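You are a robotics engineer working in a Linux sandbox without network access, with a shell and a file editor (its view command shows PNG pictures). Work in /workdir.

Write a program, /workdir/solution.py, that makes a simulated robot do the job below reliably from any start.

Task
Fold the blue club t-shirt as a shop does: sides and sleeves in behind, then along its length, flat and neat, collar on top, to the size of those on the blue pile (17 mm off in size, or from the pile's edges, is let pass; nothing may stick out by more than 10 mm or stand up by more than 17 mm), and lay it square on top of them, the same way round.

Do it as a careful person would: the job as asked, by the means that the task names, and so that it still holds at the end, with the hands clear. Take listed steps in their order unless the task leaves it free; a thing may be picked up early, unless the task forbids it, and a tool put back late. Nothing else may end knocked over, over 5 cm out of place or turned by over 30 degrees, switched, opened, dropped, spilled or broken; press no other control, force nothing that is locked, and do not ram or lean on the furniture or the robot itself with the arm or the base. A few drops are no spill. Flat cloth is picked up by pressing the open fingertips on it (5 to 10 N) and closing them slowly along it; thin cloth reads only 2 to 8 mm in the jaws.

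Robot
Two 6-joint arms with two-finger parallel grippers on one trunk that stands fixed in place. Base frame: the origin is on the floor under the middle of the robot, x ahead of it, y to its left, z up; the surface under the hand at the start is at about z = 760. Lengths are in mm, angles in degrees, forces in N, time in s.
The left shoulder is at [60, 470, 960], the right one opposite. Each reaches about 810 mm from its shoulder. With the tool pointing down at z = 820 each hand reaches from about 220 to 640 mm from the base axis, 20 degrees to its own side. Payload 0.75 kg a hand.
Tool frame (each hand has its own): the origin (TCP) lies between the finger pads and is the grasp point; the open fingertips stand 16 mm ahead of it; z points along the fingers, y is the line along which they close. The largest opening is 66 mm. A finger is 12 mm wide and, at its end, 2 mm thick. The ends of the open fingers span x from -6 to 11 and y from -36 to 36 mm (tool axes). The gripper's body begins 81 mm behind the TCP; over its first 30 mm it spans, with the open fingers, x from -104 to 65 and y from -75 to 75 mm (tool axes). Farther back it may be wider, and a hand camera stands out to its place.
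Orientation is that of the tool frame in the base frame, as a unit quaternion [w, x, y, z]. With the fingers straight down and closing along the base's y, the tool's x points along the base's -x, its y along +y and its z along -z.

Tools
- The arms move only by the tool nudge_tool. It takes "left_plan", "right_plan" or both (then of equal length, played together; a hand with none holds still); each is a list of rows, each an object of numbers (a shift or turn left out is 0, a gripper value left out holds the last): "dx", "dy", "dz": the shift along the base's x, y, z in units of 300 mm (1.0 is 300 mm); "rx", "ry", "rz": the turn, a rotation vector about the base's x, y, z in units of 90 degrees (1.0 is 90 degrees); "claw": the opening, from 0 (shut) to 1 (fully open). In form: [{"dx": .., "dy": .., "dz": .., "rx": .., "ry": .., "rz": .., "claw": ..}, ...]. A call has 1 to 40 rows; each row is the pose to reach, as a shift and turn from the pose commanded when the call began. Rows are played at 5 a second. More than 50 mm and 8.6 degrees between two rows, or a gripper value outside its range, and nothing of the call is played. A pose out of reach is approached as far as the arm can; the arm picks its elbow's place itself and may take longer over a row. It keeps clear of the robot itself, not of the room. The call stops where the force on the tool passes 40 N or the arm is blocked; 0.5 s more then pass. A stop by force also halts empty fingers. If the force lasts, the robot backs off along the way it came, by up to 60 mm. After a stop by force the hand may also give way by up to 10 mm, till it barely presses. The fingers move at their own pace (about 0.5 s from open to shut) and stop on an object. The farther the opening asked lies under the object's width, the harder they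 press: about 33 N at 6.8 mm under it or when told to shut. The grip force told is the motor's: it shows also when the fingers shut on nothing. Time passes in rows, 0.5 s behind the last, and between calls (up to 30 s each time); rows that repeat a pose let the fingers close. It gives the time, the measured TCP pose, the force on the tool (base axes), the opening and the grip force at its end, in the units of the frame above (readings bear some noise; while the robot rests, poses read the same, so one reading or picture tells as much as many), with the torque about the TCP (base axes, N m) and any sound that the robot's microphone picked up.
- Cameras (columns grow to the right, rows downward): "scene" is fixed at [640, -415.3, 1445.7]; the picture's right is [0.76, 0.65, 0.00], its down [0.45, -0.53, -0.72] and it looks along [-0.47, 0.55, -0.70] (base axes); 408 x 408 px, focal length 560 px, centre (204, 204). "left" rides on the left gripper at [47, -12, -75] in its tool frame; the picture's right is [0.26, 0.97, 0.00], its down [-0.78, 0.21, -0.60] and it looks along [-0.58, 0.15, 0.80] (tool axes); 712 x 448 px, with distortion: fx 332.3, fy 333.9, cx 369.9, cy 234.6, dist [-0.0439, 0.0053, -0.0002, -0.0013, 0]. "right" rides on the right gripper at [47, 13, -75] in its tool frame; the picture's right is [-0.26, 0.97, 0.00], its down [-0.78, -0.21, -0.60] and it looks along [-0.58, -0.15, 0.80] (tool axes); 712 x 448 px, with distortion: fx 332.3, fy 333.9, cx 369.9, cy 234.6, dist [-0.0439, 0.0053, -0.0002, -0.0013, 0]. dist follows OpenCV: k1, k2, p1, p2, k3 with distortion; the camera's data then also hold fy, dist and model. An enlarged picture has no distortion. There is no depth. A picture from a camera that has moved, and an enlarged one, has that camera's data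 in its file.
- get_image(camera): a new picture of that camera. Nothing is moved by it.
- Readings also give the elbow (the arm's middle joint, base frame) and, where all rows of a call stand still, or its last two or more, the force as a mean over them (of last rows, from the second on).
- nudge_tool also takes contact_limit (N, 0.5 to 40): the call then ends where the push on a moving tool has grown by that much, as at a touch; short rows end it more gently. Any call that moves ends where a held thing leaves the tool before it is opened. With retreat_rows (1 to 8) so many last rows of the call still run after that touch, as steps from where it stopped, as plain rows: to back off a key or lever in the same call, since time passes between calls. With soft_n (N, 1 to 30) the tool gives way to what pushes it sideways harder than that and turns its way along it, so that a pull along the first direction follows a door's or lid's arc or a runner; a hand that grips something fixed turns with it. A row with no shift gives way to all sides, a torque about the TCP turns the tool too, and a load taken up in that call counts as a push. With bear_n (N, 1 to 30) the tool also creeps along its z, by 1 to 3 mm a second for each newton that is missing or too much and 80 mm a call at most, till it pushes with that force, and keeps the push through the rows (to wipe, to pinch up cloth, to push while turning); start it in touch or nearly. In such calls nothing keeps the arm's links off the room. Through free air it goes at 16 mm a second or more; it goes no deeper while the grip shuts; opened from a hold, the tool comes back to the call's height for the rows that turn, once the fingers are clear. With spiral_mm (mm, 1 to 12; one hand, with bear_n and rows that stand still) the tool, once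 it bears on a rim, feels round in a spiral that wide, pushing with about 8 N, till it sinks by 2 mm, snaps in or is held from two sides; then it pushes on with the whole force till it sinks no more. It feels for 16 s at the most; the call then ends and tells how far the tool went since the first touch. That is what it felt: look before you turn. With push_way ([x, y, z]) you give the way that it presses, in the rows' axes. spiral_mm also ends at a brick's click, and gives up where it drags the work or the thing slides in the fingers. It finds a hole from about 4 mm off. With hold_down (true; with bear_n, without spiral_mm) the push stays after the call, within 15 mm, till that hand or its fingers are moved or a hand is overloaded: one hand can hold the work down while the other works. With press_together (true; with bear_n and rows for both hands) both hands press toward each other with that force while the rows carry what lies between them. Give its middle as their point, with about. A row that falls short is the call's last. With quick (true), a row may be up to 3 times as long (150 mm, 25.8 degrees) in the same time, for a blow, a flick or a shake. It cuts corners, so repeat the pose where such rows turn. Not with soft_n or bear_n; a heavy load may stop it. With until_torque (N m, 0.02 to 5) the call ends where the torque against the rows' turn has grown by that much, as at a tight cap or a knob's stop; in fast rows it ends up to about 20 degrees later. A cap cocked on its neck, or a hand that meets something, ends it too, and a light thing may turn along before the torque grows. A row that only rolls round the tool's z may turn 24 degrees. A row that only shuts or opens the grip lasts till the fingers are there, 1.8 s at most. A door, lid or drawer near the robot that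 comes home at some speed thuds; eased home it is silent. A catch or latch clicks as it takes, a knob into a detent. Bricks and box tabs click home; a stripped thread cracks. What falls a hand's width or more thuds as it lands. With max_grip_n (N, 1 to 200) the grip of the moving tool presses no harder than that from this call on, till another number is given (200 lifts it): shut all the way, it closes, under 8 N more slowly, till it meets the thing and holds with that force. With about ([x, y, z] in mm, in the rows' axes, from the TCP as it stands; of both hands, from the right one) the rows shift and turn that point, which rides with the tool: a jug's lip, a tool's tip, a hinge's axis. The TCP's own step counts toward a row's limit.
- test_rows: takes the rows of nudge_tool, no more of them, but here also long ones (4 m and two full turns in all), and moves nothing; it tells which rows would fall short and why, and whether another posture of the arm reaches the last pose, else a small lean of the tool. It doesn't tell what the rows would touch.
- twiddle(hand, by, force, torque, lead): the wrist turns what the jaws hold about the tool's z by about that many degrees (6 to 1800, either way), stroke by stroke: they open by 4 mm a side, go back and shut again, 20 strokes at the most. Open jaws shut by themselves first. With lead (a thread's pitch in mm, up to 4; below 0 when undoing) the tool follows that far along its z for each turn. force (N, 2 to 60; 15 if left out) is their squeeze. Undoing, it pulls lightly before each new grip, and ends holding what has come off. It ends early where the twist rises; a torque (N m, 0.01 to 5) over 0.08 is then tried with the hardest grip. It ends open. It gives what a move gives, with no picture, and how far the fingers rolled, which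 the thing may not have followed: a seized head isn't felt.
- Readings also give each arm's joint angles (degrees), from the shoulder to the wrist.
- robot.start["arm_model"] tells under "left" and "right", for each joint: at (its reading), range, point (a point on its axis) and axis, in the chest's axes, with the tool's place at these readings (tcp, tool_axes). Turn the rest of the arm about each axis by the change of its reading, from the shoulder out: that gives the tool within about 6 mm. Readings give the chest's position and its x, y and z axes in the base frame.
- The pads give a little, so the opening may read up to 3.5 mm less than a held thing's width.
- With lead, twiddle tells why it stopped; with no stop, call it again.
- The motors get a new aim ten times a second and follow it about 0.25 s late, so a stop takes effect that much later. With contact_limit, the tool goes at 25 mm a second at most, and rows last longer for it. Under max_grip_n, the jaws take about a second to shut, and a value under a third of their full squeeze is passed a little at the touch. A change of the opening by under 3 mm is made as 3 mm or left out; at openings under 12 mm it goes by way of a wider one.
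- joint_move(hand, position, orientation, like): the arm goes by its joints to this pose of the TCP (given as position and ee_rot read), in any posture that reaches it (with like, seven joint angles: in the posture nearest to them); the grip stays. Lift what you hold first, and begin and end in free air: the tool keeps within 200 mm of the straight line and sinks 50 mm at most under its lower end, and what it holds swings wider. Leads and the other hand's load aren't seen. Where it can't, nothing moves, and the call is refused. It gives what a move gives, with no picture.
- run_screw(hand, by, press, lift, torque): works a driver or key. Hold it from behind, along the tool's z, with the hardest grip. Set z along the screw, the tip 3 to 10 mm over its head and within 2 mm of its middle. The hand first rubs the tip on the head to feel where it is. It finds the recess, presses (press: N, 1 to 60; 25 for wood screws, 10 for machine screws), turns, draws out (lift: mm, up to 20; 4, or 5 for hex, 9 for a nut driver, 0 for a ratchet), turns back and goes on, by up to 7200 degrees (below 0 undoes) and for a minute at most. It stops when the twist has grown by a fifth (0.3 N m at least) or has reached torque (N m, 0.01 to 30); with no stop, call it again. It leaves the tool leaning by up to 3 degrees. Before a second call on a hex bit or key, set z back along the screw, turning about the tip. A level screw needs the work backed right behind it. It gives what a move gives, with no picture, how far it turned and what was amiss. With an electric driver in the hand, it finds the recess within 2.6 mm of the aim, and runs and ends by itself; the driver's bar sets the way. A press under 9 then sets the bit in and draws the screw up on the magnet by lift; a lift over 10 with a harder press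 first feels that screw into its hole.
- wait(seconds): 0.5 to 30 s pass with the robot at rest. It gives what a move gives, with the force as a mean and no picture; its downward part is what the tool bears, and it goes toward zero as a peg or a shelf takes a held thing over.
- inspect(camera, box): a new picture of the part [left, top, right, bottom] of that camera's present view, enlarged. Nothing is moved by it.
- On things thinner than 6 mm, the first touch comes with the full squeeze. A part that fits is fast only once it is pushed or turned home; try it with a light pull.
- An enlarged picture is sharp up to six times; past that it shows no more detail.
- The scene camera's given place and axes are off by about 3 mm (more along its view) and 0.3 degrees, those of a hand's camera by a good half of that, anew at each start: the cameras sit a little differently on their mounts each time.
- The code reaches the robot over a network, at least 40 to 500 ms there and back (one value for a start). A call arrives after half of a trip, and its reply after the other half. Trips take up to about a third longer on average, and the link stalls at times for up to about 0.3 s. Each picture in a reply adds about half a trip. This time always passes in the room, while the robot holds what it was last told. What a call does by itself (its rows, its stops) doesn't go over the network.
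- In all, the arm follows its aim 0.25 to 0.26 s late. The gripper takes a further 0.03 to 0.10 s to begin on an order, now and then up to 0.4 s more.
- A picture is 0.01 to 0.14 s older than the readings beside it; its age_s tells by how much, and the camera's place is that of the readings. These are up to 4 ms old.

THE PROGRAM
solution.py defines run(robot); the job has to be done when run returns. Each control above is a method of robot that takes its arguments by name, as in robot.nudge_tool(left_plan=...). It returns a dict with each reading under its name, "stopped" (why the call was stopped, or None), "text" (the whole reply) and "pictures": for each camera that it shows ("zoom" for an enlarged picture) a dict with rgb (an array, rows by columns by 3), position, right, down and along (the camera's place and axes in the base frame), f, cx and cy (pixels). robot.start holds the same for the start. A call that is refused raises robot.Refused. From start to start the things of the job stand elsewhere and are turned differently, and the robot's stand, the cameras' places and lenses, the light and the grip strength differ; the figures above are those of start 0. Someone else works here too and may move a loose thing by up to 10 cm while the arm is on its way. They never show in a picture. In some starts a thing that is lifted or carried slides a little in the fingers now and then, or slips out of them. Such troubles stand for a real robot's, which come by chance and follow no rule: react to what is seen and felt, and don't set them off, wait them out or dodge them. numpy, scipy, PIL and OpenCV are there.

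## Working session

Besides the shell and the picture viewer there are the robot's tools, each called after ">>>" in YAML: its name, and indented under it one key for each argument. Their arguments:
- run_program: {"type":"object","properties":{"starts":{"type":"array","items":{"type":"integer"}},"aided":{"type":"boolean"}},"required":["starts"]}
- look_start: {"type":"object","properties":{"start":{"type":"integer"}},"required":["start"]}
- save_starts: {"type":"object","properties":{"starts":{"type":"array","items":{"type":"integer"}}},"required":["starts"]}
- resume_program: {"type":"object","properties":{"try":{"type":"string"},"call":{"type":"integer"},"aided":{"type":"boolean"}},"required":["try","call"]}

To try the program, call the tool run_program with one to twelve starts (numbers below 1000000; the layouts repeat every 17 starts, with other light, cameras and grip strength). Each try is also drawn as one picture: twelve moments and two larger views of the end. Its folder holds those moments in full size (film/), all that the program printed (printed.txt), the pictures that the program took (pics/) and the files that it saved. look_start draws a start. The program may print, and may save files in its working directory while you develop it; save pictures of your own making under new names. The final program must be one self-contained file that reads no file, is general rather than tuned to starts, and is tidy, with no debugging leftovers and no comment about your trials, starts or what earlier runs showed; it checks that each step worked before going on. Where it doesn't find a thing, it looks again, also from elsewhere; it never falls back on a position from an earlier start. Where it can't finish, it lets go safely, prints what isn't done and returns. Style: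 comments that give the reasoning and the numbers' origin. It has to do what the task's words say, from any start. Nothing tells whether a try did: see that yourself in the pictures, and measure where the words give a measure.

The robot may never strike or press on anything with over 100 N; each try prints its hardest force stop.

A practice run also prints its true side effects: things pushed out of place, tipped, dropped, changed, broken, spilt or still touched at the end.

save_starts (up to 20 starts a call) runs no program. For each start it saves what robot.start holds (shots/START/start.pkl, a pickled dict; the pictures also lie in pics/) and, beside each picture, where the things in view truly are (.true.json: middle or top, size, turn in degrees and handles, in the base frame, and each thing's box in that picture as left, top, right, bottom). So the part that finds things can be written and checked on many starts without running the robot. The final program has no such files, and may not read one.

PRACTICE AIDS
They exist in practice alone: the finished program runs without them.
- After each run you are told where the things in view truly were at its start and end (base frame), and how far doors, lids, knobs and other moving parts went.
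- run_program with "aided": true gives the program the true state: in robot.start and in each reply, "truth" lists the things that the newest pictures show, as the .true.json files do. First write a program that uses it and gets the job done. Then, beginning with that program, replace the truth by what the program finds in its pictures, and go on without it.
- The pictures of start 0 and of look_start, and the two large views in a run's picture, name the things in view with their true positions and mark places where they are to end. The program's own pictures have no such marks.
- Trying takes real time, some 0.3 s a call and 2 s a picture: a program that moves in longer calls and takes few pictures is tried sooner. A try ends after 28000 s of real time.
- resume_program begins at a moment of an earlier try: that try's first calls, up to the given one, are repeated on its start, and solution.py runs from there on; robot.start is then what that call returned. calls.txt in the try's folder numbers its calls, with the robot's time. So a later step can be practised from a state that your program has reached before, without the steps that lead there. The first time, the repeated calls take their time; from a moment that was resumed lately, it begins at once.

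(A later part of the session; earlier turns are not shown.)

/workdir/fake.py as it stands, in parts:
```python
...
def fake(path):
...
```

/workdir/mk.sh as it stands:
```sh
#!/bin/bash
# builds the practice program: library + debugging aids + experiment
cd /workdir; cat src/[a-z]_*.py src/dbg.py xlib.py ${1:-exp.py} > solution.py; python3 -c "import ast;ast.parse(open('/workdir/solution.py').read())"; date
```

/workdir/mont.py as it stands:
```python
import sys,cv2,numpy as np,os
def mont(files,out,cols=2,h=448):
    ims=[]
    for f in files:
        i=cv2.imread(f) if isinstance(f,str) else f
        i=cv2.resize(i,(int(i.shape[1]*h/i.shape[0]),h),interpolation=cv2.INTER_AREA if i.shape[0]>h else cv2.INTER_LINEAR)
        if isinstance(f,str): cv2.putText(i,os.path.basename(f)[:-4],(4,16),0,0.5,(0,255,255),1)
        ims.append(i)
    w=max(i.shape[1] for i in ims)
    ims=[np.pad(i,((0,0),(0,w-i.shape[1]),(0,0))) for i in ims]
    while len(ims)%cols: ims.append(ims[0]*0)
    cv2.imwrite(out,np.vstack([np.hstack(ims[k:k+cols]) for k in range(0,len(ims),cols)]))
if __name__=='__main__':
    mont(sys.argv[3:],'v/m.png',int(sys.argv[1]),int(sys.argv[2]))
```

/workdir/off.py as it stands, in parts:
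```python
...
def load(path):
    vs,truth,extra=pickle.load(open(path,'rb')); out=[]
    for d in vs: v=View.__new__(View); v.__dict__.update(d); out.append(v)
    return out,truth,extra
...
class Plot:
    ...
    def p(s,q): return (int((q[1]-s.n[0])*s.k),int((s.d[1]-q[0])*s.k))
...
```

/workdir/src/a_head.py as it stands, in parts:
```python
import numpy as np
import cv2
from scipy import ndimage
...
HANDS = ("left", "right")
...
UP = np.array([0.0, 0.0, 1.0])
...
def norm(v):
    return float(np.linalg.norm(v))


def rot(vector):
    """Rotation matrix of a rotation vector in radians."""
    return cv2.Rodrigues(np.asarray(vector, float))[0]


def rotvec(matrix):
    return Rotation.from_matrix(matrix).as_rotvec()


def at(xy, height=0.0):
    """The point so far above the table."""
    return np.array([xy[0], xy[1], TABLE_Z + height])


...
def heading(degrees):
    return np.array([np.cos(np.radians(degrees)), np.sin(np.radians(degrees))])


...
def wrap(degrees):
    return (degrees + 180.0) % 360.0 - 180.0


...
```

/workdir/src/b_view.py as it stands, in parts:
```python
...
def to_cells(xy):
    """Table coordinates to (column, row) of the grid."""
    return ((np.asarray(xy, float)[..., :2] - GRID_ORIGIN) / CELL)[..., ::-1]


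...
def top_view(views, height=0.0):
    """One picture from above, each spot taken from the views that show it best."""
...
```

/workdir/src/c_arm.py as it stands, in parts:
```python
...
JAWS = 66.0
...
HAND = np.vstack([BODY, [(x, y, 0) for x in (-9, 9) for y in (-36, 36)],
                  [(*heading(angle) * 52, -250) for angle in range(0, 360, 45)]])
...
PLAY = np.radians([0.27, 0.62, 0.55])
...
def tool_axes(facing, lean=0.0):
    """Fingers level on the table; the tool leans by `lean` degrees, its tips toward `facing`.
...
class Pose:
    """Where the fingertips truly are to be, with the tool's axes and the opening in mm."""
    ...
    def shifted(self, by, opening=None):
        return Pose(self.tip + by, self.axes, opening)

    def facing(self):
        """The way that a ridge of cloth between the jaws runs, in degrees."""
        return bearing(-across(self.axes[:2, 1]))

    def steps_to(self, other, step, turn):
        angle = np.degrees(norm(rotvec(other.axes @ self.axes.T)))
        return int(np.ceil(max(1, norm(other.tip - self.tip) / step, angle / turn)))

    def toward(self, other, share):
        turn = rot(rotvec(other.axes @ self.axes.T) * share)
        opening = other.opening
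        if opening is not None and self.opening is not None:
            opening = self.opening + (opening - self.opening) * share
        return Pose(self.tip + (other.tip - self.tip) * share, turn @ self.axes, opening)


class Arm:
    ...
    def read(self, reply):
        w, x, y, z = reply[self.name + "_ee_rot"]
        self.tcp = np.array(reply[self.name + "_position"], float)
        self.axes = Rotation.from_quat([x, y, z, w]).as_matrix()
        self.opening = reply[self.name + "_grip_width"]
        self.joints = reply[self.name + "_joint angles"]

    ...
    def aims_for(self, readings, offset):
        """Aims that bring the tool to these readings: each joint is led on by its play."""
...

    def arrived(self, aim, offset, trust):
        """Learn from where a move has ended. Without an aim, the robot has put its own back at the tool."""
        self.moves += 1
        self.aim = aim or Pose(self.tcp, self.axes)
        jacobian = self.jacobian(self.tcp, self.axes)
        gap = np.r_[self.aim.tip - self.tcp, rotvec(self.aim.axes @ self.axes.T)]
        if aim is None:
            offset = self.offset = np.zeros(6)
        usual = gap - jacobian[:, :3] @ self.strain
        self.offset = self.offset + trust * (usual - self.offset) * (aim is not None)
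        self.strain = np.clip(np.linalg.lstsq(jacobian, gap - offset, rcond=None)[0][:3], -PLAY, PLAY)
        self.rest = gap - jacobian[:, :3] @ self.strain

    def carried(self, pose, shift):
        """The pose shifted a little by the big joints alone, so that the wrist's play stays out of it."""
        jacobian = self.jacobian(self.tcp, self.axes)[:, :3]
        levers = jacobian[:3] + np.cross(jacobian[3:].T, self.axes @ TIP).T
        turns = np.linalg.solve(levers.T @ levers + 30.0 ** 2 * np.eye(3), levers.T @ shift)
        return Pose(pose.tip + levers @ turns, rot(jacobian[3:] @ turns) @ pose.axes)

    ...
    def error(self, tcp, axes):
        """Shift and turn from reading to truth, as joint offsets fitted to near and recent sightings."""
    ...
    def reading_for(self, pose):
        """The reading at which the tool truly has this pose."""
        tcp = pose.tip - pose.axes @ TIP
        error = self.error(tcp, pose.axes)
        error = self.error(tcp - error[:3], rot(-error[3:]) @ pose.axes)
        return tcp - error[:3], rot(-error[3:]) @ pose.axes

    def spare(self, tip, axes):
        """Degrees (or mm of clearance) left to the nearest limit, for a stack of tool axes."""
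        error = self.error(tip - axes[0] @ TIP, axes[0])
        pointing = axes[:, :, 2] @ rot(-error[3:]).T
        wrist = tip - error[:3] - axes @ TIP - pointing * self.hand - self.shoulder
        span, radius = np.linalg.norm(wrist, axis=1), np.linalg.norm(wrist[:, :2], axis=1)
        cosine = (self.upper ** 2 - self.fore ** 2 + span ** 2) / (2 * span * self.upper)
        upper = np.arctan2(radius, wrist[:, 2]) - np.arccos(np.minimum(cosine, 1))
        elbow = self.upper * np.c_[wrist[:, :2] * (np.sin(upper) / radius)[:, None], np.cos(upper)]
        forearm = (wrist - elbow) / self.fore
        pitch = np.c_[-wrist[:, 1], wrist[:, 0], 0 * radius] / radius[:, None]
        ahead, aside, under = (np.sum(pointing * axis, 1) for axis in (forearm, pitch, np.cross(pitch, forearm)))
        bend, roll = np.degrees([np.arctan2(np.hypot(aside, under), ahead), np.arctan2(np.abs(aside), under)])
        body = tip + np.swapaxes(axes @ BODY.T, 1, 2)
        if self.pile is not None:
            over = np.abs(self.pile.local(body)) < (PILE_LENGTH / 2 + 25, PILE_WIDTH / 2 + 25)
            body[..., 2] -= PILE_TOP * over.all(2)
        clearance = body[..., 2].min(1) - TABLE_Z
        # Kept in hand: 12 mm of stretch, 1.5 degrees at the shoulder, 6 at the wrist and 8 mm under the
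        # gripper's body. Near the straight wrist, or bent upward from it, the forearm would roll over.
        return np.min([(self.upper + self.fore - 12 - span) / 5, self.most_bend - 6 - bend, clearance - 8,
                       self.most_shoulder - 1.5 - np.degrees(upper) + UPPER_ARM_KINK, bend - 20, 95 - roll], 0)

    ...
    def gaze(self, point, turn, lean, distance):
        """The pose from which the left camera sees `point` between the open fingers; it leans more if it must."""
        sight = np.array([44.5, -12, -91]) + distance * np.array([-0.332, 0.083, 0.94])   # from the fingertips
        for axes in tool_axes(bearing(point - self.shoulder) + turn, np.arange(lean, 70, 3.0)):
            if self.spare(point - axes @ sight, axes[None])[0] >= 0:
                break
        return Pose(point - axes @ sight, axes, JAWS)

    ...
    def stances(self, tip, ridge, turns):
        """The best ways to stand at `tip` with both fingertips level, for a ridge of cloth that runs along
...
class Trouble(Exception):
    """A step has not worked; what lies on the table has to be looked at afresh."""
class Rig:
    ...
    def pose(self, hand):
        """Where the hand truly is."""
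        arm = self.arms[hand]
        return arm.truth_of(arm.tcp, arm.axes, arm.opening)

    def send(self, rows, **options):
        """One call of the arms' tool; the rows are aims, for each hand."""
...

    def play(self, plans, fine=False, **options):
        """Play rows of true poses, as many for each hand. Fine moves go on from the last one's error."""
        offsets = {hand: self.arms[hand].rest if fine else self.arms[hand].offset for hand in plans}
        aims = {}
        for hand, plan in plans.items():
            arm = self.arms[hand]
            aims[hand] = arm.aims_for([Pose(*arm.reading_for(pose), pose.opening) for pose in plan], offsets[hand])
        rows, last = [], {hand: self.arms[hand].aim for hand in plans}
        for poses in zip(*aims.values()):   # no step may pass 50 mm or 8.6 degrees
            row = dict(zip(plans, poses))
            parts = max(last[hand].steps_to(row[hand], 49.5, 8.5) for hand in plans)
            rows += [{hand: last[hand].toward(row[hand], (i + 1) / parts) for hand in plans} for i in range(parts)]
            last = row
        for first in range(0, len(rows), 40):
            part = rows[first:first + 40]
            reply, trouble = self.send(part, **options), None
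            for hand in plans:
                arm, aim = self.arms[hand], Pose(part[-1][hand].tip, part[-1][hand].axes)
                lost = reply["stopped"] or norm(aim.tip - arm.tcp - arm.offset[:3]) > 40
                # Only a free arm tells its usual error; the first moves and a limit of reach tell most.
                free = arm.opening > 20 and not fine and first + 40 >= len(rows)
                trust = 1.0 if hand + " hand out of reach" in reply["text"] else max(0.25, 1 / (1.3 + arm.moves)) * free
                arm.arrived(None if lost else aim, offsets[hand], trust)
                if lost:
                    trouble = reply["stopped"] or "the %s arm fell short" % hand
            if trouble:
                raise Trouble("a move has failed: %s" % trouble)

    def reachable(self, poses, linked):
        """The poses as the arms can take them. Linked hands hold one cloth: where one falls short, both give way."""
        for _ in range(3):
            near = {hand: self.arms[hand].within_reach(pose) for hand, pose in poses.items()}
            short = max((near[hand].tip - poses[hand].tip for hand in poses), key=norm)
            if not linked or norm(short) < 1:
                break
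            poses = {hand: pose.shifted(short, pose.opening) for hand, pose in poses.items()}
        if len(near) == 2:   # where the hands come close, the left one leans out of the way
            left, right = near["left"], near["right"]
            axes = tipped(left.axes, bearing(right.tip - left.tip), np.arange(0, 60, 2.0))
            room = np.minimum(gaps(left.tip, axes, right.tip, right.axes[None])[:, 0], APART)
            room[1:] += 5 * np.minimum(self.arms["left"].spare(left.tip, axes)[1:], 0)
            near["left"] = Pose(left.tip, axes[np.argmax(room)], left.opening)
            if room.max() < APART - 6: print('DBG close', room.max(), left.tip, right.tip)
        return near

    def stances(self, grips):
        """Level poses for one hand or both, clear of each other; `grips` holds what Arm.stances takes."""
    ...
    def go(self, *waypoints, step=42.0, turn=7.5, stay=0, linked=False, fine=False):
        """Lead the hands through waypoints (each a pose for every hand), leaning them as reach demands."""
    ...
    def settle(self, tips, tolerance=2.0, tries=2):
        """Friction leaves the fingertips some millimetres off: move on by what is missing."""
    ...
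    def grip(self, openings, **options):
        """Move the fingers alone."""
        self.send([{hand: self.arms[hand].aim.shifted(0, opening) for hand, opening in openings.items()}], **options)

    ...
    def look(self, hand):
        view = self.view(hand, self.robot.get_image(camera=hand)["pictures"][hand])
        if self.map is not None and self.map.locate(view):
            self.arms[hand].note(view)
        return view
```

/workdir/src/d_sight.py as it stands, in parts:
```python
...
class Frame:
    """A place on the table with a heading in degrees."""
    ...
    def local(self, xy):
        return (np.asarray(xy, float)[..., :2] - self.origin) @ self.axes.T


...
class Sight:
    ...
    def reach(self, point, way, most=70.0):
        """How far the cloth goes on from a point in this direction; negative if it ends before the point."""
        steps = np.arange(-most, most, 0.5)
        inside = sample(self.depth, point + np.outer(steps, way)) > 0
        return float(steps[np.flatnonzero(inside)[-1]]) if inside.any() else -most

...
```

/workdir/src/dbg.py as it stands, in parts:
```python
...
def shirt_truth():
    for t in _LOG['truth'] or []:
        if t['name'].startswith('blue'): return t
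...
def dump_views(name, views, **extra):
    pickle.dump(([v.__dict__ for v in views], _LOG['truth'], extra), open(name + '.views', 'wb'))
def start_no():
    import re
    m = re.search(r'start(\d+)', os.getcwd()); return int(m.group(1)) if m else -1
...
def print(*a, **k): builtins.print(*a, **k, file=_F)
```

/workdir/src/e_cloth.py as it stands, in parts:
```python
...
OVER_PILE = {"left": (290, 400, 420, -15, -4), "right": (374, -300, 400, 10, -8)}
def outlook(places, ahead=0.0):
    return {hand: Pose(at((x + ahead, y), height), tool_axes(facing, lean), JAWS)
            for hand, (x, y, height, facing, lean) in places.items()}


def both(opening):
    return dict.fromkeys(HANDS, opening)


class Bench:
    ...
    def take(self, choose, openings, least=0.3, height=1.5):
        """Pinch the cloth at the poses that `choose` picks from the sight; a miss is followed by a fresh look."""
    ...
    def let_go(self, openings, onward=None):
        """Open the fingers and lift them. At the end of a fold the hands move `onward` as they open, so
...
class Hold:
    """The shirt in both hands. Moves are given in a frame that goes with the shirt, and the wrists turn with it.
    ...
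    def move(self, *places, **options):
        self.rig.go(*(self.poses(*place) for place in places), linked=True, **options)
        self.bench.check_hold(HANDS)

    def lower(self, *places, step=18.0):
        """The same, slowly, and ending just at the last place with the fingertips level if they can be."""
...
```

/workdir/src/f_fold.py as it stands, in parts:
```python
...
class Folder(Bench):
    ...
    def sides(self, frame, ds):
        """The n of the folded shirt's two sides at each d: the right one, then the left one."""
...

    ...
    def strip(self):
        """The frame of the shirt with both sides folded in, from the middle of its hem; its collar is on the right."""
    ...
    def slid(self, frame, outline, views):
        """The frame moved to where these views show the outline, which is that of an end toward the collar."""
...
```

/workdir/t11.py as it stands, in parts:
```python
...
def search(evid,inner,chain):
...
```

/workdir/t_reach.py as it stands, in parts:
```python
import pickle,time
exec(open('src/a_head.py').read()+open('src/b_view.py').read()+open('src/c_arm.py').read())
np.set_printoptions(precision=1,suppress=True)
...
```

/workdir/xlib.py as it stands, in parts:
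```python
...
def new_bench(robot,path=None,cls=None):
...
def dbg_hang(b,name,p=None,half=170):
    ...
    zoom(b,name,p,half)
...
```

```bash
cd /workdir && grep -v "^   #" runs/034_start5/log.txt | cut -c1-330 | awk 'NR%4==1' | head -26; tail -75 runs/034_start5/log.txt | grep "^   #\|out of reach" | tail -6 | cut -c1-400
```

```text
0 -20 0 -10 0 x0 360.0 lastok 186 left hand would fall short: row 26, 27, 28, 29, 30 (row 26: the arm would meet the robot's body; short by 4.0 mm and 0.0 degrees; no clear posture reaches the last pose from here)
0 -20 0 -30 0 x0 360.0 lastok 186 left hand would fall short: row 24, 25, 26, 27, 28, 29, 30 (row 24: the arm would meet the robot's body; short by 7.0 mm and 0.0 degrees; no clear posture reaches the last pose from here)
0 -20 0 -50 0 x0 360.0 lastok 186 left hand would fall short: row 22, 23, 24, 25, 26, 27, 28, 29, 30 (row 22: the arm would meet the robot's body; short by 5.0 mm and 0.0 degrees; no clear posture reaches the last pose from here)
0 -20 0 -70 16 x0 360.0 lastok 186 left hand would fall short: row 21, 22, 23, 24, 25, 26, 27, 28, 29, 30 (row 21: the arm would meet the robot's body; short by 8.0 mm and 0.0 degrees; no clear posture reaches the last pose from here)
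0 -20 40 -10 48 x0 360.0 lastok 186 left hand would fall short: row 13, 14, 15, 16, 17, 18, 19, 20, 21, 22, 23, 24, 25, 26, 27, 28, 29, 30 (row 13: the arm would meet the robot's body; short by 5.0 mm and 0.0 degrees; no clear posture reaches the last pose from here)
0 -20 40 -30 48 x0 360.0 lastok 186 left hand would fall short: row 14, 15, 16, 17, 18, 19, 20, 21, 22, 23, 24, 25, 26, 27, 28, 29, 30 (row 14: the arm would meet the robot's body; short by 6.0 mm and 0.0 degrees; no clear posture reaches the last pose from here)
0 -20 40 -70 0 x0 360.0 lastok 186 left hand would fall short: row 24, 25, 26, 27, 28, 29, 30 (row 24: the arm would meet the robot's body; short by 4.0 mm and 0.0 degrees; no clear posture reaches the last pose from here)
0 -100 0 -10 16 x0 324.0 lastok 186 left hand would fall short: row 13, 14, 15, 16, 17, 18, 19, 20, 21, 22, 23, 24 (row 13: the arm would meet the robot's body; short by 5.0 mm and 0.0 degrees; no clear posture reaches the last pose from here)
0 -100 0 -30 16 x0 360.0 lastok 186 left hand would fall short: row 20, 21, 22, 23, 24, 25, 26, 27, 28, 29, 30 (row 20: the arm would meet the robot's body; short by 4.0 mm and 0.0 degrees; no clear posture reaches the last pose from here)
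0 -100 0 -50 16 x0 360.0 lastok 186 left hand would fall short: row 20, 21, 22, 23, 24, 25, 26, 27, 28, 29, 30 (row 20: the arm would meet the robot's body; short by 5.0 mm and 0.0 degrees; no clear posture reaches the last pose from here)
0 -100 0 -70 16 x0 360.0 lastok 186 left hand would fall short: row 21, 22, 23, 24, 25, 26, 27, 28, 29, 30 (row 21: the arm would meet the robot's body; short by 8.0 mm and 0.0 degrees; no clear posture reaches the last pose from here)
0 -100 40 -10 32 x0 360.0 lastok 186 left hand would fall short: row 25, 26, 27, 28, 29, 30 (row 25: the arm would meet the robot's body; short by 7.0 mm and 0.0 degrees; no clear posture reaches the last pose from here)
0 -100 40 -30 32 x0 360.0 lastok 186 left hand would fall short: row 23, 24, 25, 26, 27, 28, 29, 30 (row 23: the arm would meet the robot's body; short by 7.0 mm and 0.0 degrees; no clear posture reaches the last pose from here)
0 -100 40 -50 32 x0 360.0 lastok 186 left hand would fall short: row 22, 23, 24, 25, 26, 27, 28, 29, 30 (row 22: the arm would meet the robot's body; short by 8.0 mm and 0.0 degrees; no clear posture reaches the last pose from here)
0 -100 40 -70 32 x0 360.0 lastok 186 left hand would fall short: row 22, 23, 24, 25, 26, 27, 28, 29, 30 (row 22: the arm would meet the robot's body; short by 6.0 mm and 0.0 degrees; no clear posture reaches the last pose from here)
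0 -160 0 -50 32 x0 360.0 lastok 186 left hand would fall short: row 17, 18, 19, 20, 21, 22, 23, 24, 25, 26, 27, 28, 29, 30 (row 17: the arm would meet the robot's body; short by 8.0 mm and 0.0 degrees; no clear posture reaches the last pose from here)
0 -160 40 -30 32 x0 324.0 lastok 186 left hand would fall short: row 17, 18, 19, 20, 21, 22, 23, 24 (row 17: the arm would meet the robot's body; short by 8.0 mm and 0.0 degrees; no clear posture reaches the last pose from here)
0 -160 40 -50 48 x0 360.0 lastok 186 left hand would fall short: row 17, 18, 19, 20, 21, 22, 23, 24, 25, 26, 27, 28, 29, 30 (row 17: the arm would meet the robot's body; short by 4.0 mm and 0.0 degrees; no clear posture reaches the last pose from here)
1 -20 0 -10 16 x0 360.0 lastok 186 left hand would fall short: row 21, 22, 23, 24, 25, 26, 27, 28, 29, 30 (row 21: the arm would meet the robot's body; short by 7.0 mm and 0.0 degrees; no clear posture reaches the last pose from here)
1 -20 0 -30 32 x0 264.0 lastok 186 left hand would fall short: row 1, 2, 3, 4, 5, 6, 7, 8, 9, 10, 11, 12, 13, 14 (row 1: the arm would meet the robot's body; short by 31.0 mm and 7.0 degrees; no clear posture reaches the last pose from here)
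1 -20 0 -70 16 x0 288.0 lastok 186 left hand would fall short: row 11, 12, 13, 14, 15, 16, 17, 18 (row 11: the arm would meet the robot's body; short by 8.0 mm and 0.0 degrees; no clear posture reaches the last pose from here)
1 -20 40 -10 48 x0 360.0 lastok 186 left hand would fall short: row 5, 6, 7, 8, 9, 10, 11, 12, 13, 14, 15, 16, 17, 18, 19, 20, 21, 22, 23, 24, 25, 26, 27, 28, 29, 30 (row 5: the arm would meet the robot's body; short by 4.0 mm and 0.0 degrees; no clear posture reaches the last pose from here)
1 -20 40 -50 0 x0 360.0 lastok 186 left hand would fall short: row 24, 25, 26, 27, 28, 29, 30 (row 24: the arm would meet the robot's body; short by 4.0 mm and 0.0 degrees; no clear posture reaches the last pose from here)
1 -100 0 -10 0 x0 240.0 lastok 186 left hand would fall short: row 4, 5, 6, 7, 8, 9, 10 (row 4: the arm would meet the robot's body; short by 9.0 mm and 0.0 degrees; no clear posture reaches the last pose from here)
1 -100 40 -10 0 x0 228.0 lastok 186 left hand would fall short: row 4, 5, 6, 7, 8 (row 4: the arm would meet the robot's body; short by 4.0 mm and 0.0 degrees; no clear posture reaches the last pose from here)
clock: 31.5
   #5 t=29.6 real=3 n=25  l:[451.1, 299.9, 979.0] w=65.9 F=[10.4, -4.8, 1.4] r:[396.4, -400.6, 974.8] w=65.9 F=[1.8, -0.6, 2.9] 
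left hand out of reach, approached as far as the arm can: row 6 (row 6: the arm is stretched; short by 27.0 mm and 0.0 degrees)
```

```bash
cd /workdir && grep "^   #" runs/034_start5/log.txt | tail -4 | cut -c1-300; cat > t21.py <<'E'
exec(open('off.py').read())
import re
res=pickle.load(open('runs/034_start5/body.pkl','rb'))
print(len(res))
rows=[]
for P,t in res:
    m=re.search(r'\(row (\d+): the arm would meet the robot.s body; short by ([\d.]+)',t)
    if not m: print(t[:100]); continue
    i=int(m.group(1))-1
    if i==0: continue
    tip,ax=P[i]; tip=tip+[float(m.group(2)),0,0]
    pts=tip+HAND@ax.T; k=np.argmin(pts[:,0])
    wrist=tip-ax[:,2]*216
    print(tip,round(Pose(tip,ax).facing()),round(np.degrees(np.arccos(-ax[2,2]))),'min x',pts[k],HAND[k],'wrist',wrist)
E
python3 t21.py | head -90
```

```text
   #2 t=7.8 real=1 n=14  r:[401.8, -604.0, 1175.0] w=65.9 F=[-8.2, 3.2, -5.7] 
   #3 t=10.4 real=2 n=10  l:[398.5, 1.0, 966.4] w=65.9 F=[-11.7, 15.1, -3.7] 
   #4 t=20.9 real=2 n=19  l:[398.8, 0.6, 974.5] w=65.9 F=[-9.2, 11.5, -3.7] 
   #5 t=29.6 real=3 n=25  l:[451.1, 299.9, 979.0] w=65.9 F=[10.4, -4.8, 1.4] r:[396.4, -400.6, 974.8] w=65.9 F=[1.8, -0.6, 2.9] 
100
[214. -20. 760.] -10 0 min x [145.  -48.5 857. ] [ 63. -40. -97.] wrist [214. -20. 976.]
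[257. -20. 760.] -10 16 min x [139.9   0.6 986. ] [  52.    0. -250.] wrist [198.4  -9.7 967.6]
[284. -20. 760.] -10 32 min x [110.1  10.7 944.5] [  52.    0. -250.] wrist [171.3  -0.1 943.2]
[293. -20. 760.] -10 48 min x [ 75.8  18.3 888.6] [  52.    0. -250.] wrist [134.9   7.9 904.5]
[229. -20. 760.] -30 0 min x [154.4 -23.1 857. ] [ 63. -40. -97.] wrist [229. -20. 976.]
[250. -20. 760.] -30 16 min x [141.3   0.3 990.2] [  36.8  -36.8 -250. ] wrist [198.4   9.8 967.6]
[278. -20. 760.] -30 32 min x [117.9  30.  952.5] [  36.8  -36.8 -250. ] wrist [178.9  37.2 943.2]
[297. -20. 760.] -30 48 min x [ 96.4  53.4 900. ] [  36.8  -36.8 -250. ] wrist [158.   60.3 904.5]
[239. -20. 760.] -50 0 min x [165.5 -49.1 857. ] [ 25. -75. -97.] wrist [239. -20. 976.]
[251. -20. 760.] -50 16 min x [154.2 -21.3 882.9] [  25.  -75. -135.] wrist [212.7  25.6 967.6]
[242. -20. 760.] -70 0 min x [163.  -22.2 857. ] [ 25. -75. -97.] wrist [242. -20. 976.]
[248. -20. 760.] -70 16 min x [156.6  11.9 882.9] [  25.  -75. -135.] wrist [227.6  35.9 967.6]
[198. -20. 800.] -10 0 min x [129.  -48.5 897. ] [ 63. -40. -97.] wrist [ 198.  -20. 1016.]
[208. -20. 800.] -10 16 min x [  90.9    0.6 1026. ] [  52.    0. -250.] wrist [ 149.4   -9.7 1007.6]
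[223. -20. 800.] -10 32 min x [ 49.1  10.7 984.5] [  52.    0. -250.] wrist [110.3  -0.1 983.2]
[293. -20. 800.] -10 48 min x [ 75.8  18.3 928.6] [  52.    0. -250.] wrist [134.9   7.9 944.5]
[211. -20. 800.] -30 0 min x [136.4 -23.1 897. ] [ 63. -40. -97.] wrist [ 211.  -20. 1016.]
[221. -20. 800.] -30 16 min x [ 112.3    0.3 1030.2] [  36.8  -36.8 -250. ] wrist [ 169.4    9.8 1007.6]
[235. -20. 800.] -30 32 min x [ 74.9  30.  992.5] [  36.8  -36.8 -250. ] wrist [135.9  37.2 983.2]
[288. -20. 800.] -30 48 min x [ 87.4  53.4 940. ] [  36.8  -36.8 -250. ] wrist [149.   60.3 944.5]
[221. -20. 800.] -50 0 min x [147.5 -49.1 897. ] [ 25. -75. -97.] wrist [ 221.  -20. 1016.]
[229. -20. 800.] -50 16 min x [132.2 -21.3 922.9] [  25.  -75. -135.] wrist [ 190.7   25.6 1007.6]
[242. -20. 800.] -50 32 min x [108.6  81.7 992.5] [  36.8  -36.8 -250. ] wrist [168.4  67.7 983.2]
[226. -20. 800.] -70 0 min x [147.  -22.2 897. ] [ 25. -75. -97.] wrist [ 226.  -20. 1016.]
[232. -20. 800.] -70 16 min x [140.6  11.9 922.9] [  25.  -75. -135.] wrist [ 211.6   35.9 1007.6]
[240. -20. 800.] -70 32 min x [137.8  41.5 901.2] [  25.  -75. -135.] wrist [200.9  87.6 983.2]
[ 213. -100.  760.] -10 0 min x [ 144.  -128.5  857. ] [ 63. -40. -97.] wrist [ 213. -100.  976.]
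[ 257. -100.  760.] -10 16 min x [139.9 -79.4 986. ] [  52.    0. -250.] wrist [198.4 -89.7 967.6]
[ 284. -100.  760.] -10 32 min x [110.1 -69.3 944.5] [  52.    0. -250.] wrist [171.3 -80.1 943.2]
[ 293. -100.  760.] -10 48 min x [ 75.8 -61.7 888.6] [  52.    0. -250.] wrist [134.9 -72.1 904.5]
[ 230. -100.  760.] -30 0 min x [ 155.4 -103.1  857. ] [ 63. -40. -97.] wrist [ 230. -100.  976.]
[ 250. -100.  760.] -30 16 min x [141.3 -79.7 990.2] [  36.8  -36.8 -250. ] wrist [198.4 -70.2 967.6]
[ 278. -100.  760.] -30 32 min x [117.9 -50.  952.5] [  36.8  -36.8 -250. ] wrist [178.9 -42.8 943.2]
[ 297. -100.  760.] -30 48 min x [ 96.4 -26.6 900. ] [  36.8  -36.8 -250. ] wrist [158.  -19.7 904.5]
[ 251. -100.  760.] -50 16 min x [ 154.2 -101.3  882.9] [  25.  -75. -135.] wrist [212.7 -54.4 967.6]
[ 272. -100.  760.] -50 32 min x [138.6   1.7 952.5] [  36.8  -36.8 -250. ] wrist [198.4 -12.3 943.2]
[ 248. -100.  760.] -70 16 min x [156.6 -68.1 882.9] [  25.  -75. -135.] wrist [227.6 -44.1 967.6]
[ 266. -100.  760.] -70 32 min x [163.8 -38.5 861.2] [  25.  -75. -135.] wrist [226.9   7.6 943.2]
[ 197. -100.  800.] -10 0 min x [ 128.  -128.5  897. ] [ 63. -40. -97.] wrist [ 197. -100. 1016.]
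[ 208. -100.  800.] -10 16 min x [  90.9  -79.4 1026. ] [  52.    0. -250.] wrist [ 149.4  -89.7 1007.6]
[ 223. -100.  800.] -10 32 min x [ 49.1 -69.3 984.5] [  52.    0. -250.] wrist [110.3 -80.1 983.2]
[ 293. -100.  800.] -10 48 min x [ 75.8 -61.7 928.6] [  52.    0. -250.] wrist [134.9 -72.1 944.5]
[ 211. -100.  800.] -30 0 min x [ 136.4 -103.1  897. ] [ 63. -40. -97.] wrist [ 211. -100. 1016.]
[ 221. -100.  800.] -30 16 min x [ 112.3  -79.7 1030.2] [  36.8  -36.8 -250. ] wrist [ 169.4  -70.2 1007.6]
[ 235. -100.  800.] -30 32 min x [ 74.9 -50.  992.5] [  36.8  -36.8 -250. ] wrist [135.9 -42.8 983.2]
[ 288. -100.  800.] -30 48 min x [ 87.4 -26.6 940. ] [  36.8  -36.8 -250. ] wrist [149.  -19.7 944.5]
[ 222. -100.  800.] -50 0 min x [ 148.5 -129.1  897. ] [ 25. -75. -97.] wrist [ 222. -100. 1016.]
[ 229. -100.  800.] -50 16 min x [ 132.2 -101.3  922.9] [  25.  -75. -135.] wrist [ 190.7  -54.4 1007.6]
[ 242. -100.  800.] -50 32 min x [108.6   1.7 992.5] [  36.8  -36.8 -250. ] wrist [168.4 -12.3 983.2]
[ 269. -100.  800.] -50 48 min x [105.6  37.5 940. ] [  36.8  -36.8 -250. ] wrist [165.8  23.  944.5]
[ 232. -100.  800.] -70 16 min x [140.6 -68.1 922.9] [  25.  -75. -135.] wrist [ 211.6  -44.1 1007.6]
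[ 240. -100.  800.] -70 32 min x [137.8 -38.5 901.2] [  25.  -75. -135.] wrist [200.9   7.6 983.2]
[ 278. -160.  760.] -30 32 min x [ 117.9 -110.   952.5] [  36.8  -36.8 -250. ] wrist [ 178.9 -102.8  943.2]
[ 297. -160.  760.] -30 48 min x [ 96.4 -86.6 900. ] [  36.8  -36.8 -250. ] wrist [158.  -79.7 904.5]
[ 272. -160.  760.] -50 32 min x [138.6 -58.3 952.5] [  36.8  -36.8 -250. ] wrist [198.4 -72.3 943.2]
[ 295. -160.  760.] -50 48 min x [131.6 -22.5 900. ] [  36.8  -36.8 -250. ] wrist [191.8 -37.  904.5]
[ 267. -160.  760.] -70 32 min x [164.8 -98.5 861.2] [  25.  -75. -135.] wrist [227.9 -52.4 943.2]
[ 236. -160.  800.] -30 32 min x [  75.9 -110.   992.5] [  36.8  -36.8 -250. ] wrist [ 136.9 -102.8  983.2]
[ 288. -160.  800.] -30 48 min x [ 87.4 -86.6 940. ] [  36.8  -36.8 -250. ] wrist [149.  -79.7 944.5]
[ 241. -160.  800.] -50 32 min x [107.6 -58.3 992.5] [  36.8  -36.8 -250. ] wrist [167.4 -72.3 983.2]
[ 268. -160.  800.] -50 48 min x [104.6 -22.5 940. ] [  36.8  -36.8 -250. ] wrist [164.8 -37.  944.5]
[ 232. -160.  800.] -70 16 min x [ 140.6 -128.1  922.9] [  25.  -75. -135.] wrist [ 211.6 -104.1 1007.6]
[ 240. -160.  800.] -70 32 min x [137.8 -98.5 901.2] [  25.  -75. -135.] wrist [200.9 -52.4 983.2]
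[231. -20. 760.] -150 0 min x [119.2 -38.4 857. ] [-106.  -40.  -97.] wrist [231. -20. 976.]
[247. -20. 760.] -150 16 min x [106.5 -54.9 860.6] [-106.  -40. -135.] wrist [195.4 -49.8 967.6]
[332. -20. 760.] -150 32 min x [171.9 -70.  952.5] [ -36.8  -36.8 -250. ] wrist [232.9 -77.2 943.2]
[241. -20. 760.] -130 0 min x [142.2 -75.5 857. ] [-106.  -40.  -97.] wrist [241. -20. 976.]
[253. -20. 760.] -130 16 min x [ 132.9 -100.8  860.6] [-106.  -40. -135.] wrist [214.7 -65.6 967.6]
[242. -20. 760.] -110 0 min x [163.  -17.8 857. ] [-25. -75. -97.] wrist [242. -20. 976.]
[249. -20. 760.] -110 16 min x [157.6 -51.9 882.9] [ -25.  -75. -135.] wrist [228.6 -75.9 967.6]
[237. -20. 760.] -90 0 min x [162. -45. 857.] [-25. -75. -97.] wrist [237. -20. 976.]
[236. -20. 760.] -90 16 min x [161.  -70.8 846.4] [-25. -75. -97.] wrist [236.  -79.5 967.6]
[214. -20. 800.] -150 0 min x [102.2 -38.4 897. ] [-106.  -40.  -97.] wrist [ 214.  -20. 1016.]
[224. -20. 800.] -150 16 min x [ 83.5 -54.9 900.6] [-106.  -40. -135.] wrist [ 172.4  -49.8 1007.6]
[242. -20. 800.] -150 32 min x [ 81.9 -70.  992.5] [ -36.8  -36.8 -250. ] wrist [142.9 -77.2 983.2]
[340. -20. 800.] -150 48 min x [139.4 -93.4 940. ] [ -36.8  -36.8 -250. ] wrist [ 201.  -100.3  944.5]
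[222. -20. 800.] -130 0 min x [123.2 -75.5 897. ] [-106.  -40.  -97.] wrist [ 222.  -20. 1016.]
[232. -20. 800.] -130 16 min x [ 111.9 -100.8  900.6] [-106.  -40. -135.] wrist [ 193.7  -65.6 1007.6]
[247. -20. 800.] -130 32 min x [ 112.6 -118.   858.3] [-106.  -40. -135.] wrist [ 173.4 -107.7  983.2]
[226. -20. 800.] -110 0 min x [147.  -17.8 897. ] [-25. -75. -97.] wrist [ 226.  -20. 1016.]
[233. -20. 800.] -110 16 min x [141.6 -51.9 922.9] [ -25.  -75. -135.] wrist [ 212.6  -75.9 1007.6]
[225. -20. 800.] -90 0 min x [150. -45. 897.] [-25. -75. -97.] wrist [ 225.  -20. 1016.]
[226. -20. 800.] -90 16 min x [151.  -70.8 886.4] [-25. -75. -97.] wrist [ 226.   -79.5 1007.6]
[ 231. -100.  760.] -150 0 min x [ 119.2 -118.4  857. ] [-106.  -40.  -97.] wrist [ 231. -100.  976.]
[ 214. -100.  800.] -150 0 min x [ 102.2 -118.4  897. ] [-106.  -40.  -97.] wrist [ 214. -100. 1016.]
[ 223. -100.  800.] -130 0 min x [ 124.2 -155.5  897. ] [-106.  -40.  -97.] wrist [ 223. -100. 1016.]
[ 226. -100.  800.] -110 0 min x [147.  -97.8 897. ] [-25. -75. -97.] wrist [ 226. -100. 1016.]
```

```bash
cd /workdir && tail -70 runs/034_start5/log.txt | grep "position\|reach\|clock\|#" | grep -v chest | cut -c1-220
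```

```text
1 -100 0 -70 0 x0 234.0 lastok 186 left hand would fall short: row 1, 2, 3, 4, 5, 6, 7, 8, 9 (row 1: the arm would meet the robot's body; short by 3.0 mm and 1.0 degrees; no clear posture reaches the last pose from here)
1 -100 40 -10 0 x0 228.0 lastok 186 left hand would fall short: row 4, 5, 6, 7, 8 (row 4: the arm would meet the robot's body; short by 4.0 mm and 0.0 degrees; no clear posture reaches the last pose from here)
1 -100 40 -30 0 x0 228.0 lastok 186 left hand would fall short: row 3, 4, 5, 6, 7, 8 (row 3: the arm would meet the robot's body; short by 7.0 mm and 0.0 degrees; no clear posture reaches the last pose from here)
1 -100 40 -50 0 x0 228.0 lastok 186 left hand would fall short: row 2, 3, 4, 5, 6, 7, 8 (row 2: the arm would meet the robot's body; short by 4.0 mm and 0.0 degrees; no clear posture reaches the last pose from here)
1 -100 40 -70 0 x0 222.0 lastok 186 left hand would fall short: row 1, 2, 3, 4, 5, 6, 7 (row 1: the arm would meet the robot's body; short by 3.0 mm and 1.0 degrees; no clear posture reaches the last pose from here)
   #5 t=29.6 real=3 n=25  l:[451.1, 299.9, 979.0] w=65.9 F=[10.4, -4.8, 1.4] r:[396.4, -400.6, 974.8] w=65.9 F=[1.8, -0.6, 2.9] 
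clock: 31.5
left_position: [604.3, 299.2, 982.2]
left hand out of reach, approached as far as the arm can: row 6 (row 6: the arm is stretched; short by 27.0 mm and 0.0 degrees)
right_position: [393.5, -366.2, 969.5]
clock: 32.5
left_position: [575.4, 305.1, 967.7]
right_position: [393.6, -352.1, 969.2]
clock: 33.3
left_position: [545.4, 302.4, 973.1]
right_position: [392.3, -336.6, 969.1]
```

```bash
cd /workdir && python3 - <<'E'
import re
s=open('src/c_arm.py').read()
a=s.index('    def play(self'); b=s.index('    def reachable(self')
s=s[:a]+'''    def play(self, plans, fine=False, **options):
        """Play rows of true poses, as many for each hand. Fine moves go on from the last one's error."""
        arms = {hand: self.arms[hand] for hand in plans}
        wanted = [{hand: Pose(*arms[hand].reading_for(pose), pose.opening) for hand, pose in zip(plans, poses)}
                  for poses in zip(*plans.values())]
        while wanted:
            offsets = {hand: arm.rest if fine else arm.offset for hand, arm in arms.items()}
            aims = [arm.aims_for([row[hand] for row in wanted], offsets[hand]) for hand, arm in arms.items()]
            rows, served, last = [], [], {hand: arm.aim for hand, arm in arms.items()}
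            for index, poses in enumerate(zip(*aims)):   # no step may pass 50 mm or 8.6 degrees
                row = dict(zip(arms, poses))
                parts = max(last[hand].steps_to(row[hand], 49.5, 8.5) for hand in arms)
                rows += [{hand: last[hand].toward(row[hand], (i + 1) / parts) for hand in arms} for i in range(parts)]
                served += [index] * (parts - 1) + [index + 1]
                last = row
            reply = self.send(rows[:40], **options)
            # A row that falls short is the call's last; that hand's aim is then as far as it has got.
            short = dict(re.findall(r"(left|right) hand out of reach[^:]*: row (\\d+)", reply["text"]))
            end = min([len(rows), 40] + [int(row) for row in short.values()]) - 1
            done = max(served[end], served[end - 1] * (end > 0) + bool(short))
            for hand, arm in arms.items():
                aim = Pose(rows[end][hand].tip, rows[end][hand].axes)
                if reply["stopped"] or hand in short or norm(aim.tip - arm.tcp - offsets[hand][:3]) > 40:
                    aim = arm.likely_aim(reply["stopped"])
                # Only a free arm tells its usual error, and the first moves tell most.
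                free = arm.opening > 20 and not fine and done == len(wanted)
                arm.arrived(aim, offsets[hand], max(0.25, 1 / (1.3 + arm.moves)) * free)
            if reply["stopped"]:
                raise Trouble("a move was stopped: %s" % reply["stopped"])
            goal, wanted = wanted[done - 1], wanted[done:]
            if done and any(norm(goal[hand].tip - arm.tcp) > 45 for hand, arm in arms.items()):
                raise Trouble("an arm has fallen short")

'''+s[b:]
a=s.index('    def arrived(self'); b=s.index('    def carried(self')
s=s[:a]+'''    def likely_aim(self, stopped):
        """The robot's aim after a move that has ended early; a stop puts it back at the tool."""
        lead = (self.jacobian(self.tcp, self.axes)[:, :3] @ self.strain + self.offset) * (not stopped)
        return Pose(self.tcp + lead[:3], rot(lead[3:]) @ self.axes)

    def arrived(self, aim, offset, trust):
        """Learn from where a move has ended."""
        self.moves += 1
        self.aim = aim
        jacobian = self.jacobian(self.tcp, self.axes)
        gap = np.r_[aim.tip - self.tcp, rotvec(aim.axes @ self.axes.T)]
        self.offset = self.offset + trust * (gap - jacobian[:, :3] @ self.strain - self.offset)
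        self.strain = np.clip(np.linalg.lstsq(jacobian, gap - offset, rcond=None)[0][:3], -PLAY, PLAY)
        self.rest = gap - jacobian[:, :3] @ self.strain

'''+s[b:]
s=s.replace('''        # Kept in hand: 12 mm of stretch''','''        # The arms stand on a bench: a wrist must stay ahead of x = 203 or over z = 980, as test_rows tells.
        bench = np.maximum(*(wrist + self.shoulder - (203, 0, 980)).T[::2])
        # Kept in hand: 12 mm of stretch''')
s=s.replace('''bend - 20, 95 - roll], 0)''','''bend - 20, 95 - roll, bench / 3], 0)''')
s=s.replace("(self.upper + self.fore - 12 - span) / 5","(self.upper + self.fore - 14 - span) / 5").replace("12 mm of stretch","14 mm of stretch")
open('src/c_arm.py','w').write(s)
s=open('src/a_head.py').read()
s=s.replace("import numpy as np\n","import re\n\nimport numpy as np\n",1)
open('src/a_head.py','w').write(s)
E
cat > exp.py <<'E'
RESUME={5:'/workdir/runs/032_start5/strip.pkl'}
def shots(b,name):
    V=b.look(HANDS)
    cv2.imwrite('h_'+name+'.png',np.hstack([v.rgb[...,::-1] for v in V]))
def table_shot(b,name,F):
    b.rig.go({'right':outlook(OVER_PILE)['right']})
    arm=b.rig.arms['left']; b.rig.go({'left':arm.gaze(at(F.origin,25),30,-15,380)}); V=b.look(['left'])
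    b.rig.go({'left':Pose(at(F((0,270)),75),tool_axes(F.angle-95,42),JAWS)}); V+=b.look(['left'])
    b.rig.go({'left':b.rig.pose('left').shifted(UP*100)})
    t=shirt_truth(); print(name,'corners',F.local(np.array(t['corners'])).round().tolist(),'own',F.local(np.array(t['own_corners'])).round().tolist(),'neck',F.local(np.array(t['neck'])),'top',t['top_z'])
    im,_=top_view(V[:1],20); im=np.ascontiguousarray(im[...,::-1])
    M=np.float32([to_cells(F((150,150))),to_cells(F((150,-150))),to_cells(F((-150,150)))])
    im=cv2.warpAffine(im,cv2.getAffineTransform(M,np.float32([(0,0),(450,0),(0,450)])),(450,450),flags=cv2.INTER_CUBIC)
    cv2.rectangle(im,(int(1.5*(150-94.5)),int(1.5*(150-114.5))),(int(1.5*(150+94.5)),int(1.5*(150+114.5))),(0,255,255),1)
    cv2.imwrite(name+'.png',im); cv2.imwrite(name+'_side.png',V[1].rgb[::-1,::-1,::-1])
def a2(self,target,top,collar_y=-110,out=30):
    frames=[]
    def choose():
        frame=self.strip(); frames.append(frame)
        ns=self.sides(frame,(15,25,35)).mean(0)+(14,-14)
        return self.stances({hand:(frame((d+12,n)),frame.angle+90) for hand,d,n in zip(HANDS,self.end(frame,0,-1,ns),ns)},0,60)
    self.take(choose,both(self.hem_bite),1.2)
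    lying,ns,ds=frames[-1],np.arange(-75.0,76,5),np.arange(320.0,385,4)
    ends=self.end(lying,410,1,ns)
    shoulders=np.vstack([np.c_[ends,ns]]+[np.c_[ds,side] for side in self.sides(lying,ds).T])
    hold=Hold(self,lying)
    n,ahead=hold.n+(-2,2),hold.d-hold.d.mean()
    edge=np.interp(n,ns,ends); tips=ends.max()
    collar=np.array([lying((420,0))[0]+out,collar_y]); angle=lying.angle-np.degrees(out/250)*0.6
    laid=Frame(collar-heading(angle)*420,angle)
    print('DBG hem','hold',hold.d,hold.n,'laid',laid.origin,laid.angle,'edge',edge,tips)
    hold.move((lying,hold.d,n,45),(lying,ahead-25,n,120),(laid,92+0.7*ahead,n,190-0.7*ahead),step=22,stay=1)
    hold.move(*((laid,d,n,height-0.7*ahead) for d,height in ((125,178),(200,150),(280,110))),step=22)
    views=self.look(HANDS)
    dump_views('hemmid',views,laid=(laid.origin,laid.angle),edge=self.edge,shoulders=shoulders)
    laid=self.slid(laid,shoulders,views)
    bite=self.bite; d=edge+3-bite/2
    hold.lower((laid,d-45,n,60),(laid,d-bite/2+4,n,24),step=22)
    rig=self.rig
    shots(self,'landed')
    poses=self.stances({h:(laid((a,b)),laid.angle+90) for h,a,b in zip(HANDS,d,n)},wrap(target.angle+180-laid.angle)+35,90)
    print('DBG regrip',{h:(p.tip,p.facing()) for h,p in poses.items()})
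    rig.grip(both(13.0))
    rig.go({h:p.shifted(UP*20,bite) for h,p in poses.items()},step=9,fine=True)
    shots(self,'opened'); dbg_hang(self,'opened',half=150)
    rig.settle({h:p.tip+UP*10 for h,p in poses.items()},tries=1)
    rig.settle({h:p.tip-UP*1 for h,p in poses.items()},tries=1)
    rig.grip(both(0.0))
    print('DBG pinch',{h:(rig.pose(h).tip-p.tip,rig.arms[h].opening,round(p.facing()),round(np.degrees(np.arccos(min(1,-p.axes[2,2]))))) for h,p in poses.items()})
    shots(self,'regrip')
    length=self.length; lying=Frame(laid((tips-length,0)),laid.angle)
    hold=Hold(self,lying)
    n,free=hold.n+(-2,2),hold.d-bite/2+4
    print('DBG flip hold',hold.d,hold.n,'length',length,'free',free)
    laid=Frame(target((-length/2,0)),target.angle+180)
    middle=Frame((lying.origin+laid.origin)/2,lying.angle+wrap(laid.angle-lying.angle)/2)
    hold.move((lying,hold.d-5,n,45),(lying,0.7*free,n,0.8*free),(lying,0.35*free,n,free+20),(lying,30,n,free+top+25),step=20,stay=1)
    dbg_hang(self,'hang0')
    hold.move((middle,20,n,free+top+25),(laid,0,n,free+top+15),step=22,stay=3)
    dbg_hang(self,'hang')
    hold.lower(*((laid,-free*ahead,n,top+free*up+15) for ahead,up in ((0.05,0.9),(0.4,0.78),(0.72,0.5),(0.92,0.22),(1.0,0.03))))
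    dbg_hang(self,'laid',half=150); shots(self,'laid')
    self.let_go(both(bite),target.axes[0])
def run(robot):
    k=start_no()
    b=new_bench(robot,RESUME[k],Mover)
    b.hem_bite=34; b.bite=46; b.sweep=20; b.squeeze=200; b.length=228
    try:
        F=Frame((410,20),0)
        a2(b,F,0); table_shot(b,'stacked',F)
    except Trouble as e:
        print('TROUBLE',e)
E
cat > t20.py <<'E'
exec(open('fake.py').read()); exec(open('exp.py').read())
b=fake('runs/032_start5/strip.pkl'); shots=lambda *a:None
b.bite=46; b.sweep=20; b.length=228; b.slid=lambda f,*a:f
a2(b,Frame((410,20),0),0)
E
python3 t20.py | cut -c1-220; ./mk.sh
```

```text
DBG strip [379.1   1.7] 273 widths [163.  178.  182.5 182.5 190.  193.  183. ] hem [-4.  -0.5 -2.   1.   2.5] collar [404.  412.5 414.5 415.  414.5 416.5 420.5 425.  434.  423.5 414.5]
   #78 t=3.9000000000000004 real=0 n=16  l:[304.8, -11.9, 849.4] w=66.0 F=0 r:[449.4, -8.5, 851.2] w=66.0 F=0 spare {'left': 3.1, 'right': 0.7} gap 14 l f-177 l17 r f2 l8
   #79 t=5.0 real=0 n=2  l:[305.4, -11.9, 802.2] w=34.0 F=0 r:[449.6, -8.3, 803.7] w=34.0 F=0 spare {'left': 13.9, 'right': 0.9} gap 15 l f-177 l15 r f2 l8
   #80 t=6.1 real=0 n=2  l:[305.3, -12.0, 796.3] w=34.0 F=0 r:[449.5, -8.4, 797.7] w=34.0 F=0 spare {'left': 13.8, 'right': 0.9} gap 15 l f-177 l15 r f2 l7
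   #81 t=7.199999999999999 real=0 n=2  l:[305.5, -12.2, 776.4] w=34.0 F=0 r:[449.7, -8.2, 777.9] w=34.0 F=0 spare {'left': 12.9, 'right': 0.3} gap 16 l f-177 l15 r f2 l7
   #82 t=8.1 real=0 n=1 {'max_grip_n': 3} l:[305.5, -12.2, 776.4] w=3 F=0 r:[449.7, -8.2, 777.9] w=3 F=0 spare {'left': 12.9, 'right': 0.3} gap 17 l f-177 l15 r f2 l7
DBG pinch {'left': (array([-0. ,  0.2,  1.6]), 3, -177, 16), 'right': (array([-0.1, -0.2,  1.7]), 3, 3, 8)}
DBG hem hold [ 9.8 13.7] [-67.5  69.6] laid [439.3 309.9] 268.6955823151015 edge [407.8 416.2] 434.0
   #83 t=12.0 real=0 n=16  l:[335.0, 185.9, 964.3] w=3 F=0 r:[480.0, 167.2, 957.1] w=3 F=0 spare {'left': 11.3, 'right': 0.0} gap 14 l f-177 l27 r f20 l62
   #84 t=14.7 real=0 n=10  l:[354.2, 31.7, 884.6] w=3 F=0 r:[502.5, 23.3, 883.9] w=3 F=0 spare {'left': 19.6, 'right': 0.1} gap 14 l f178 l25 r f1 l23
   #85 t=16.8 real=0 n=7  l:[355.6, -57.1, 799.1] w=3 F=0 r:[503.6, -68.9, 800.1] w=3 F=0 spare {'left': 1.3, 'right': 0.1} gap 14 l f178 l11 r f-1 l4
DBG lowered {'left': (array([-0., -0., -0.]), 3, 179, 12), 'right': (array([-0., -0., -0.]), 3, -1, 4)}
DBG regrip {'left': (array([361. , -76.2, 760. ]), -1.3044176848985105), 'right': (array([501.8, -87.9, 760. ]), -1.3044176848984887)}
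   #86 t=17.7 real=0 n=1  l:[355.6, -57.1, 799.1] w=13.0 F=0 r:[503.6, -68.9, 800.1] w=13.0 F=0 spare {'left': 1.3, 'right': 0.5} gap 25 l f178 l12 r f-1 l4
   #87 t=23.4 real=0 n=25  l:[356.8, -76.1, 795.7] w=46.0 F=0 r:[504.4, -87.9, 796.0] w=46.0 F=0 spare {'left': 0.1, 'right': 0.5} gap 14 l f-1 l23 r f-1 l0
   #88 t=24.5 real=0 n=2  l:[356.7, -76.1, 785.7] w=46.0 F=0 r:[504.3, -87.9, 786.1] w=46.0 F=0 spare {'left': 1.0, 'right': 0.7} gap 18 l f-1 l23 r f-1 l0
   #89 t=25.6 real=0 n=2  l:[356.8, -76.3, 774.8] w=46.0 F=0 r:[504.4, -87.9, 775.1] w=46.0 F=0 spare {'left': 0.7, 'right': 0.4} gap 18 l f-1 l23 r f-1 l1
   #90 t=26.5 real=0 n=1  l:[356.8, -76.3, 774.8] w=3 F=0 r:[504.4, -87.9, 775.1] w=3 F=0 spare {'left': 0.7, 'right': 0.4} gap 19 l f-1 l23 r f-1 l1
DBG pinch {'left': (array([-0.1,  0.1, -0.9]), 3, -1, 24), 'right': (array([-0.1, -0.2, -0.9]), 3, -1, 0)}
DBG flip hold [181.7 190.4] [-69.6  71.4] length 228 free [162.7 171.4]
   #91 t=30.6 real=0 n=17  l:[353.1, 75.8, 961.0] w=3 F=0 r:[503.2, 64.2, 969.8] w=3 F=0 spare {'left': 3.1, 'right': 0.0} gap 14 l f-1 l43 r f5 l39
   #92 t=34.7 real=0 n=17  l:[296.0, 95.8, 953.4] w=3 F=0 r:[296.5, -55.9, 962.4] w=3 F=0 spare {'left': 20.4, 'right': 0.2} gap 14 l f-90 l24 r f-77 l0
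   #93 t=38.800000000000004 real=0 n=17  l:[458.7, 92.4, 796.1] w=3 F=0 r:[467.4, -59.2, 795.3] w=3 F=0 spare {'left': 13.9, 'right': 3.3} gap 14 l f-90 l12 r f-89 l12
DBG lowered {'left': (array([-0. , -0.1,  0. ]), 3, -90, 12), 'right': (array([-0., -0.,  0.]), 3, -90, 12)}
   #94 t=39.7 real=0 n=1  l:[458.7, 92.4, 796.1] w=13.0 F=0 r:[467.4, -59.2, 795.3] w=13.0 F=0 spare {'left': 13.9, 'right': 8.3} gap 20 l f-90 l12 r f-89 l12
   #95 t=41.400000000000006 real=0 n=5  l:[495.7, 92.4, 801.1] w=46.0 F=0 r:[504.4, -59.2, 800.3] w=46.0 F=0 spare {'left': 8.1, 'right': 2.6} gap 20 l f-90 l12 r f-89 l12
   #96 t=42.7 real=0 n=3  l:[495.7, 92.4, 891.1] w=46.0 F=0 r:[504.4, -59.2, 890.3] w=46.0 F=0 spare {'left': 5.5, 'right': 0.1} gap 19 l f-90 l12 r f-89 l11
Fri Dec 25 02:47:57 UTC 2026
```

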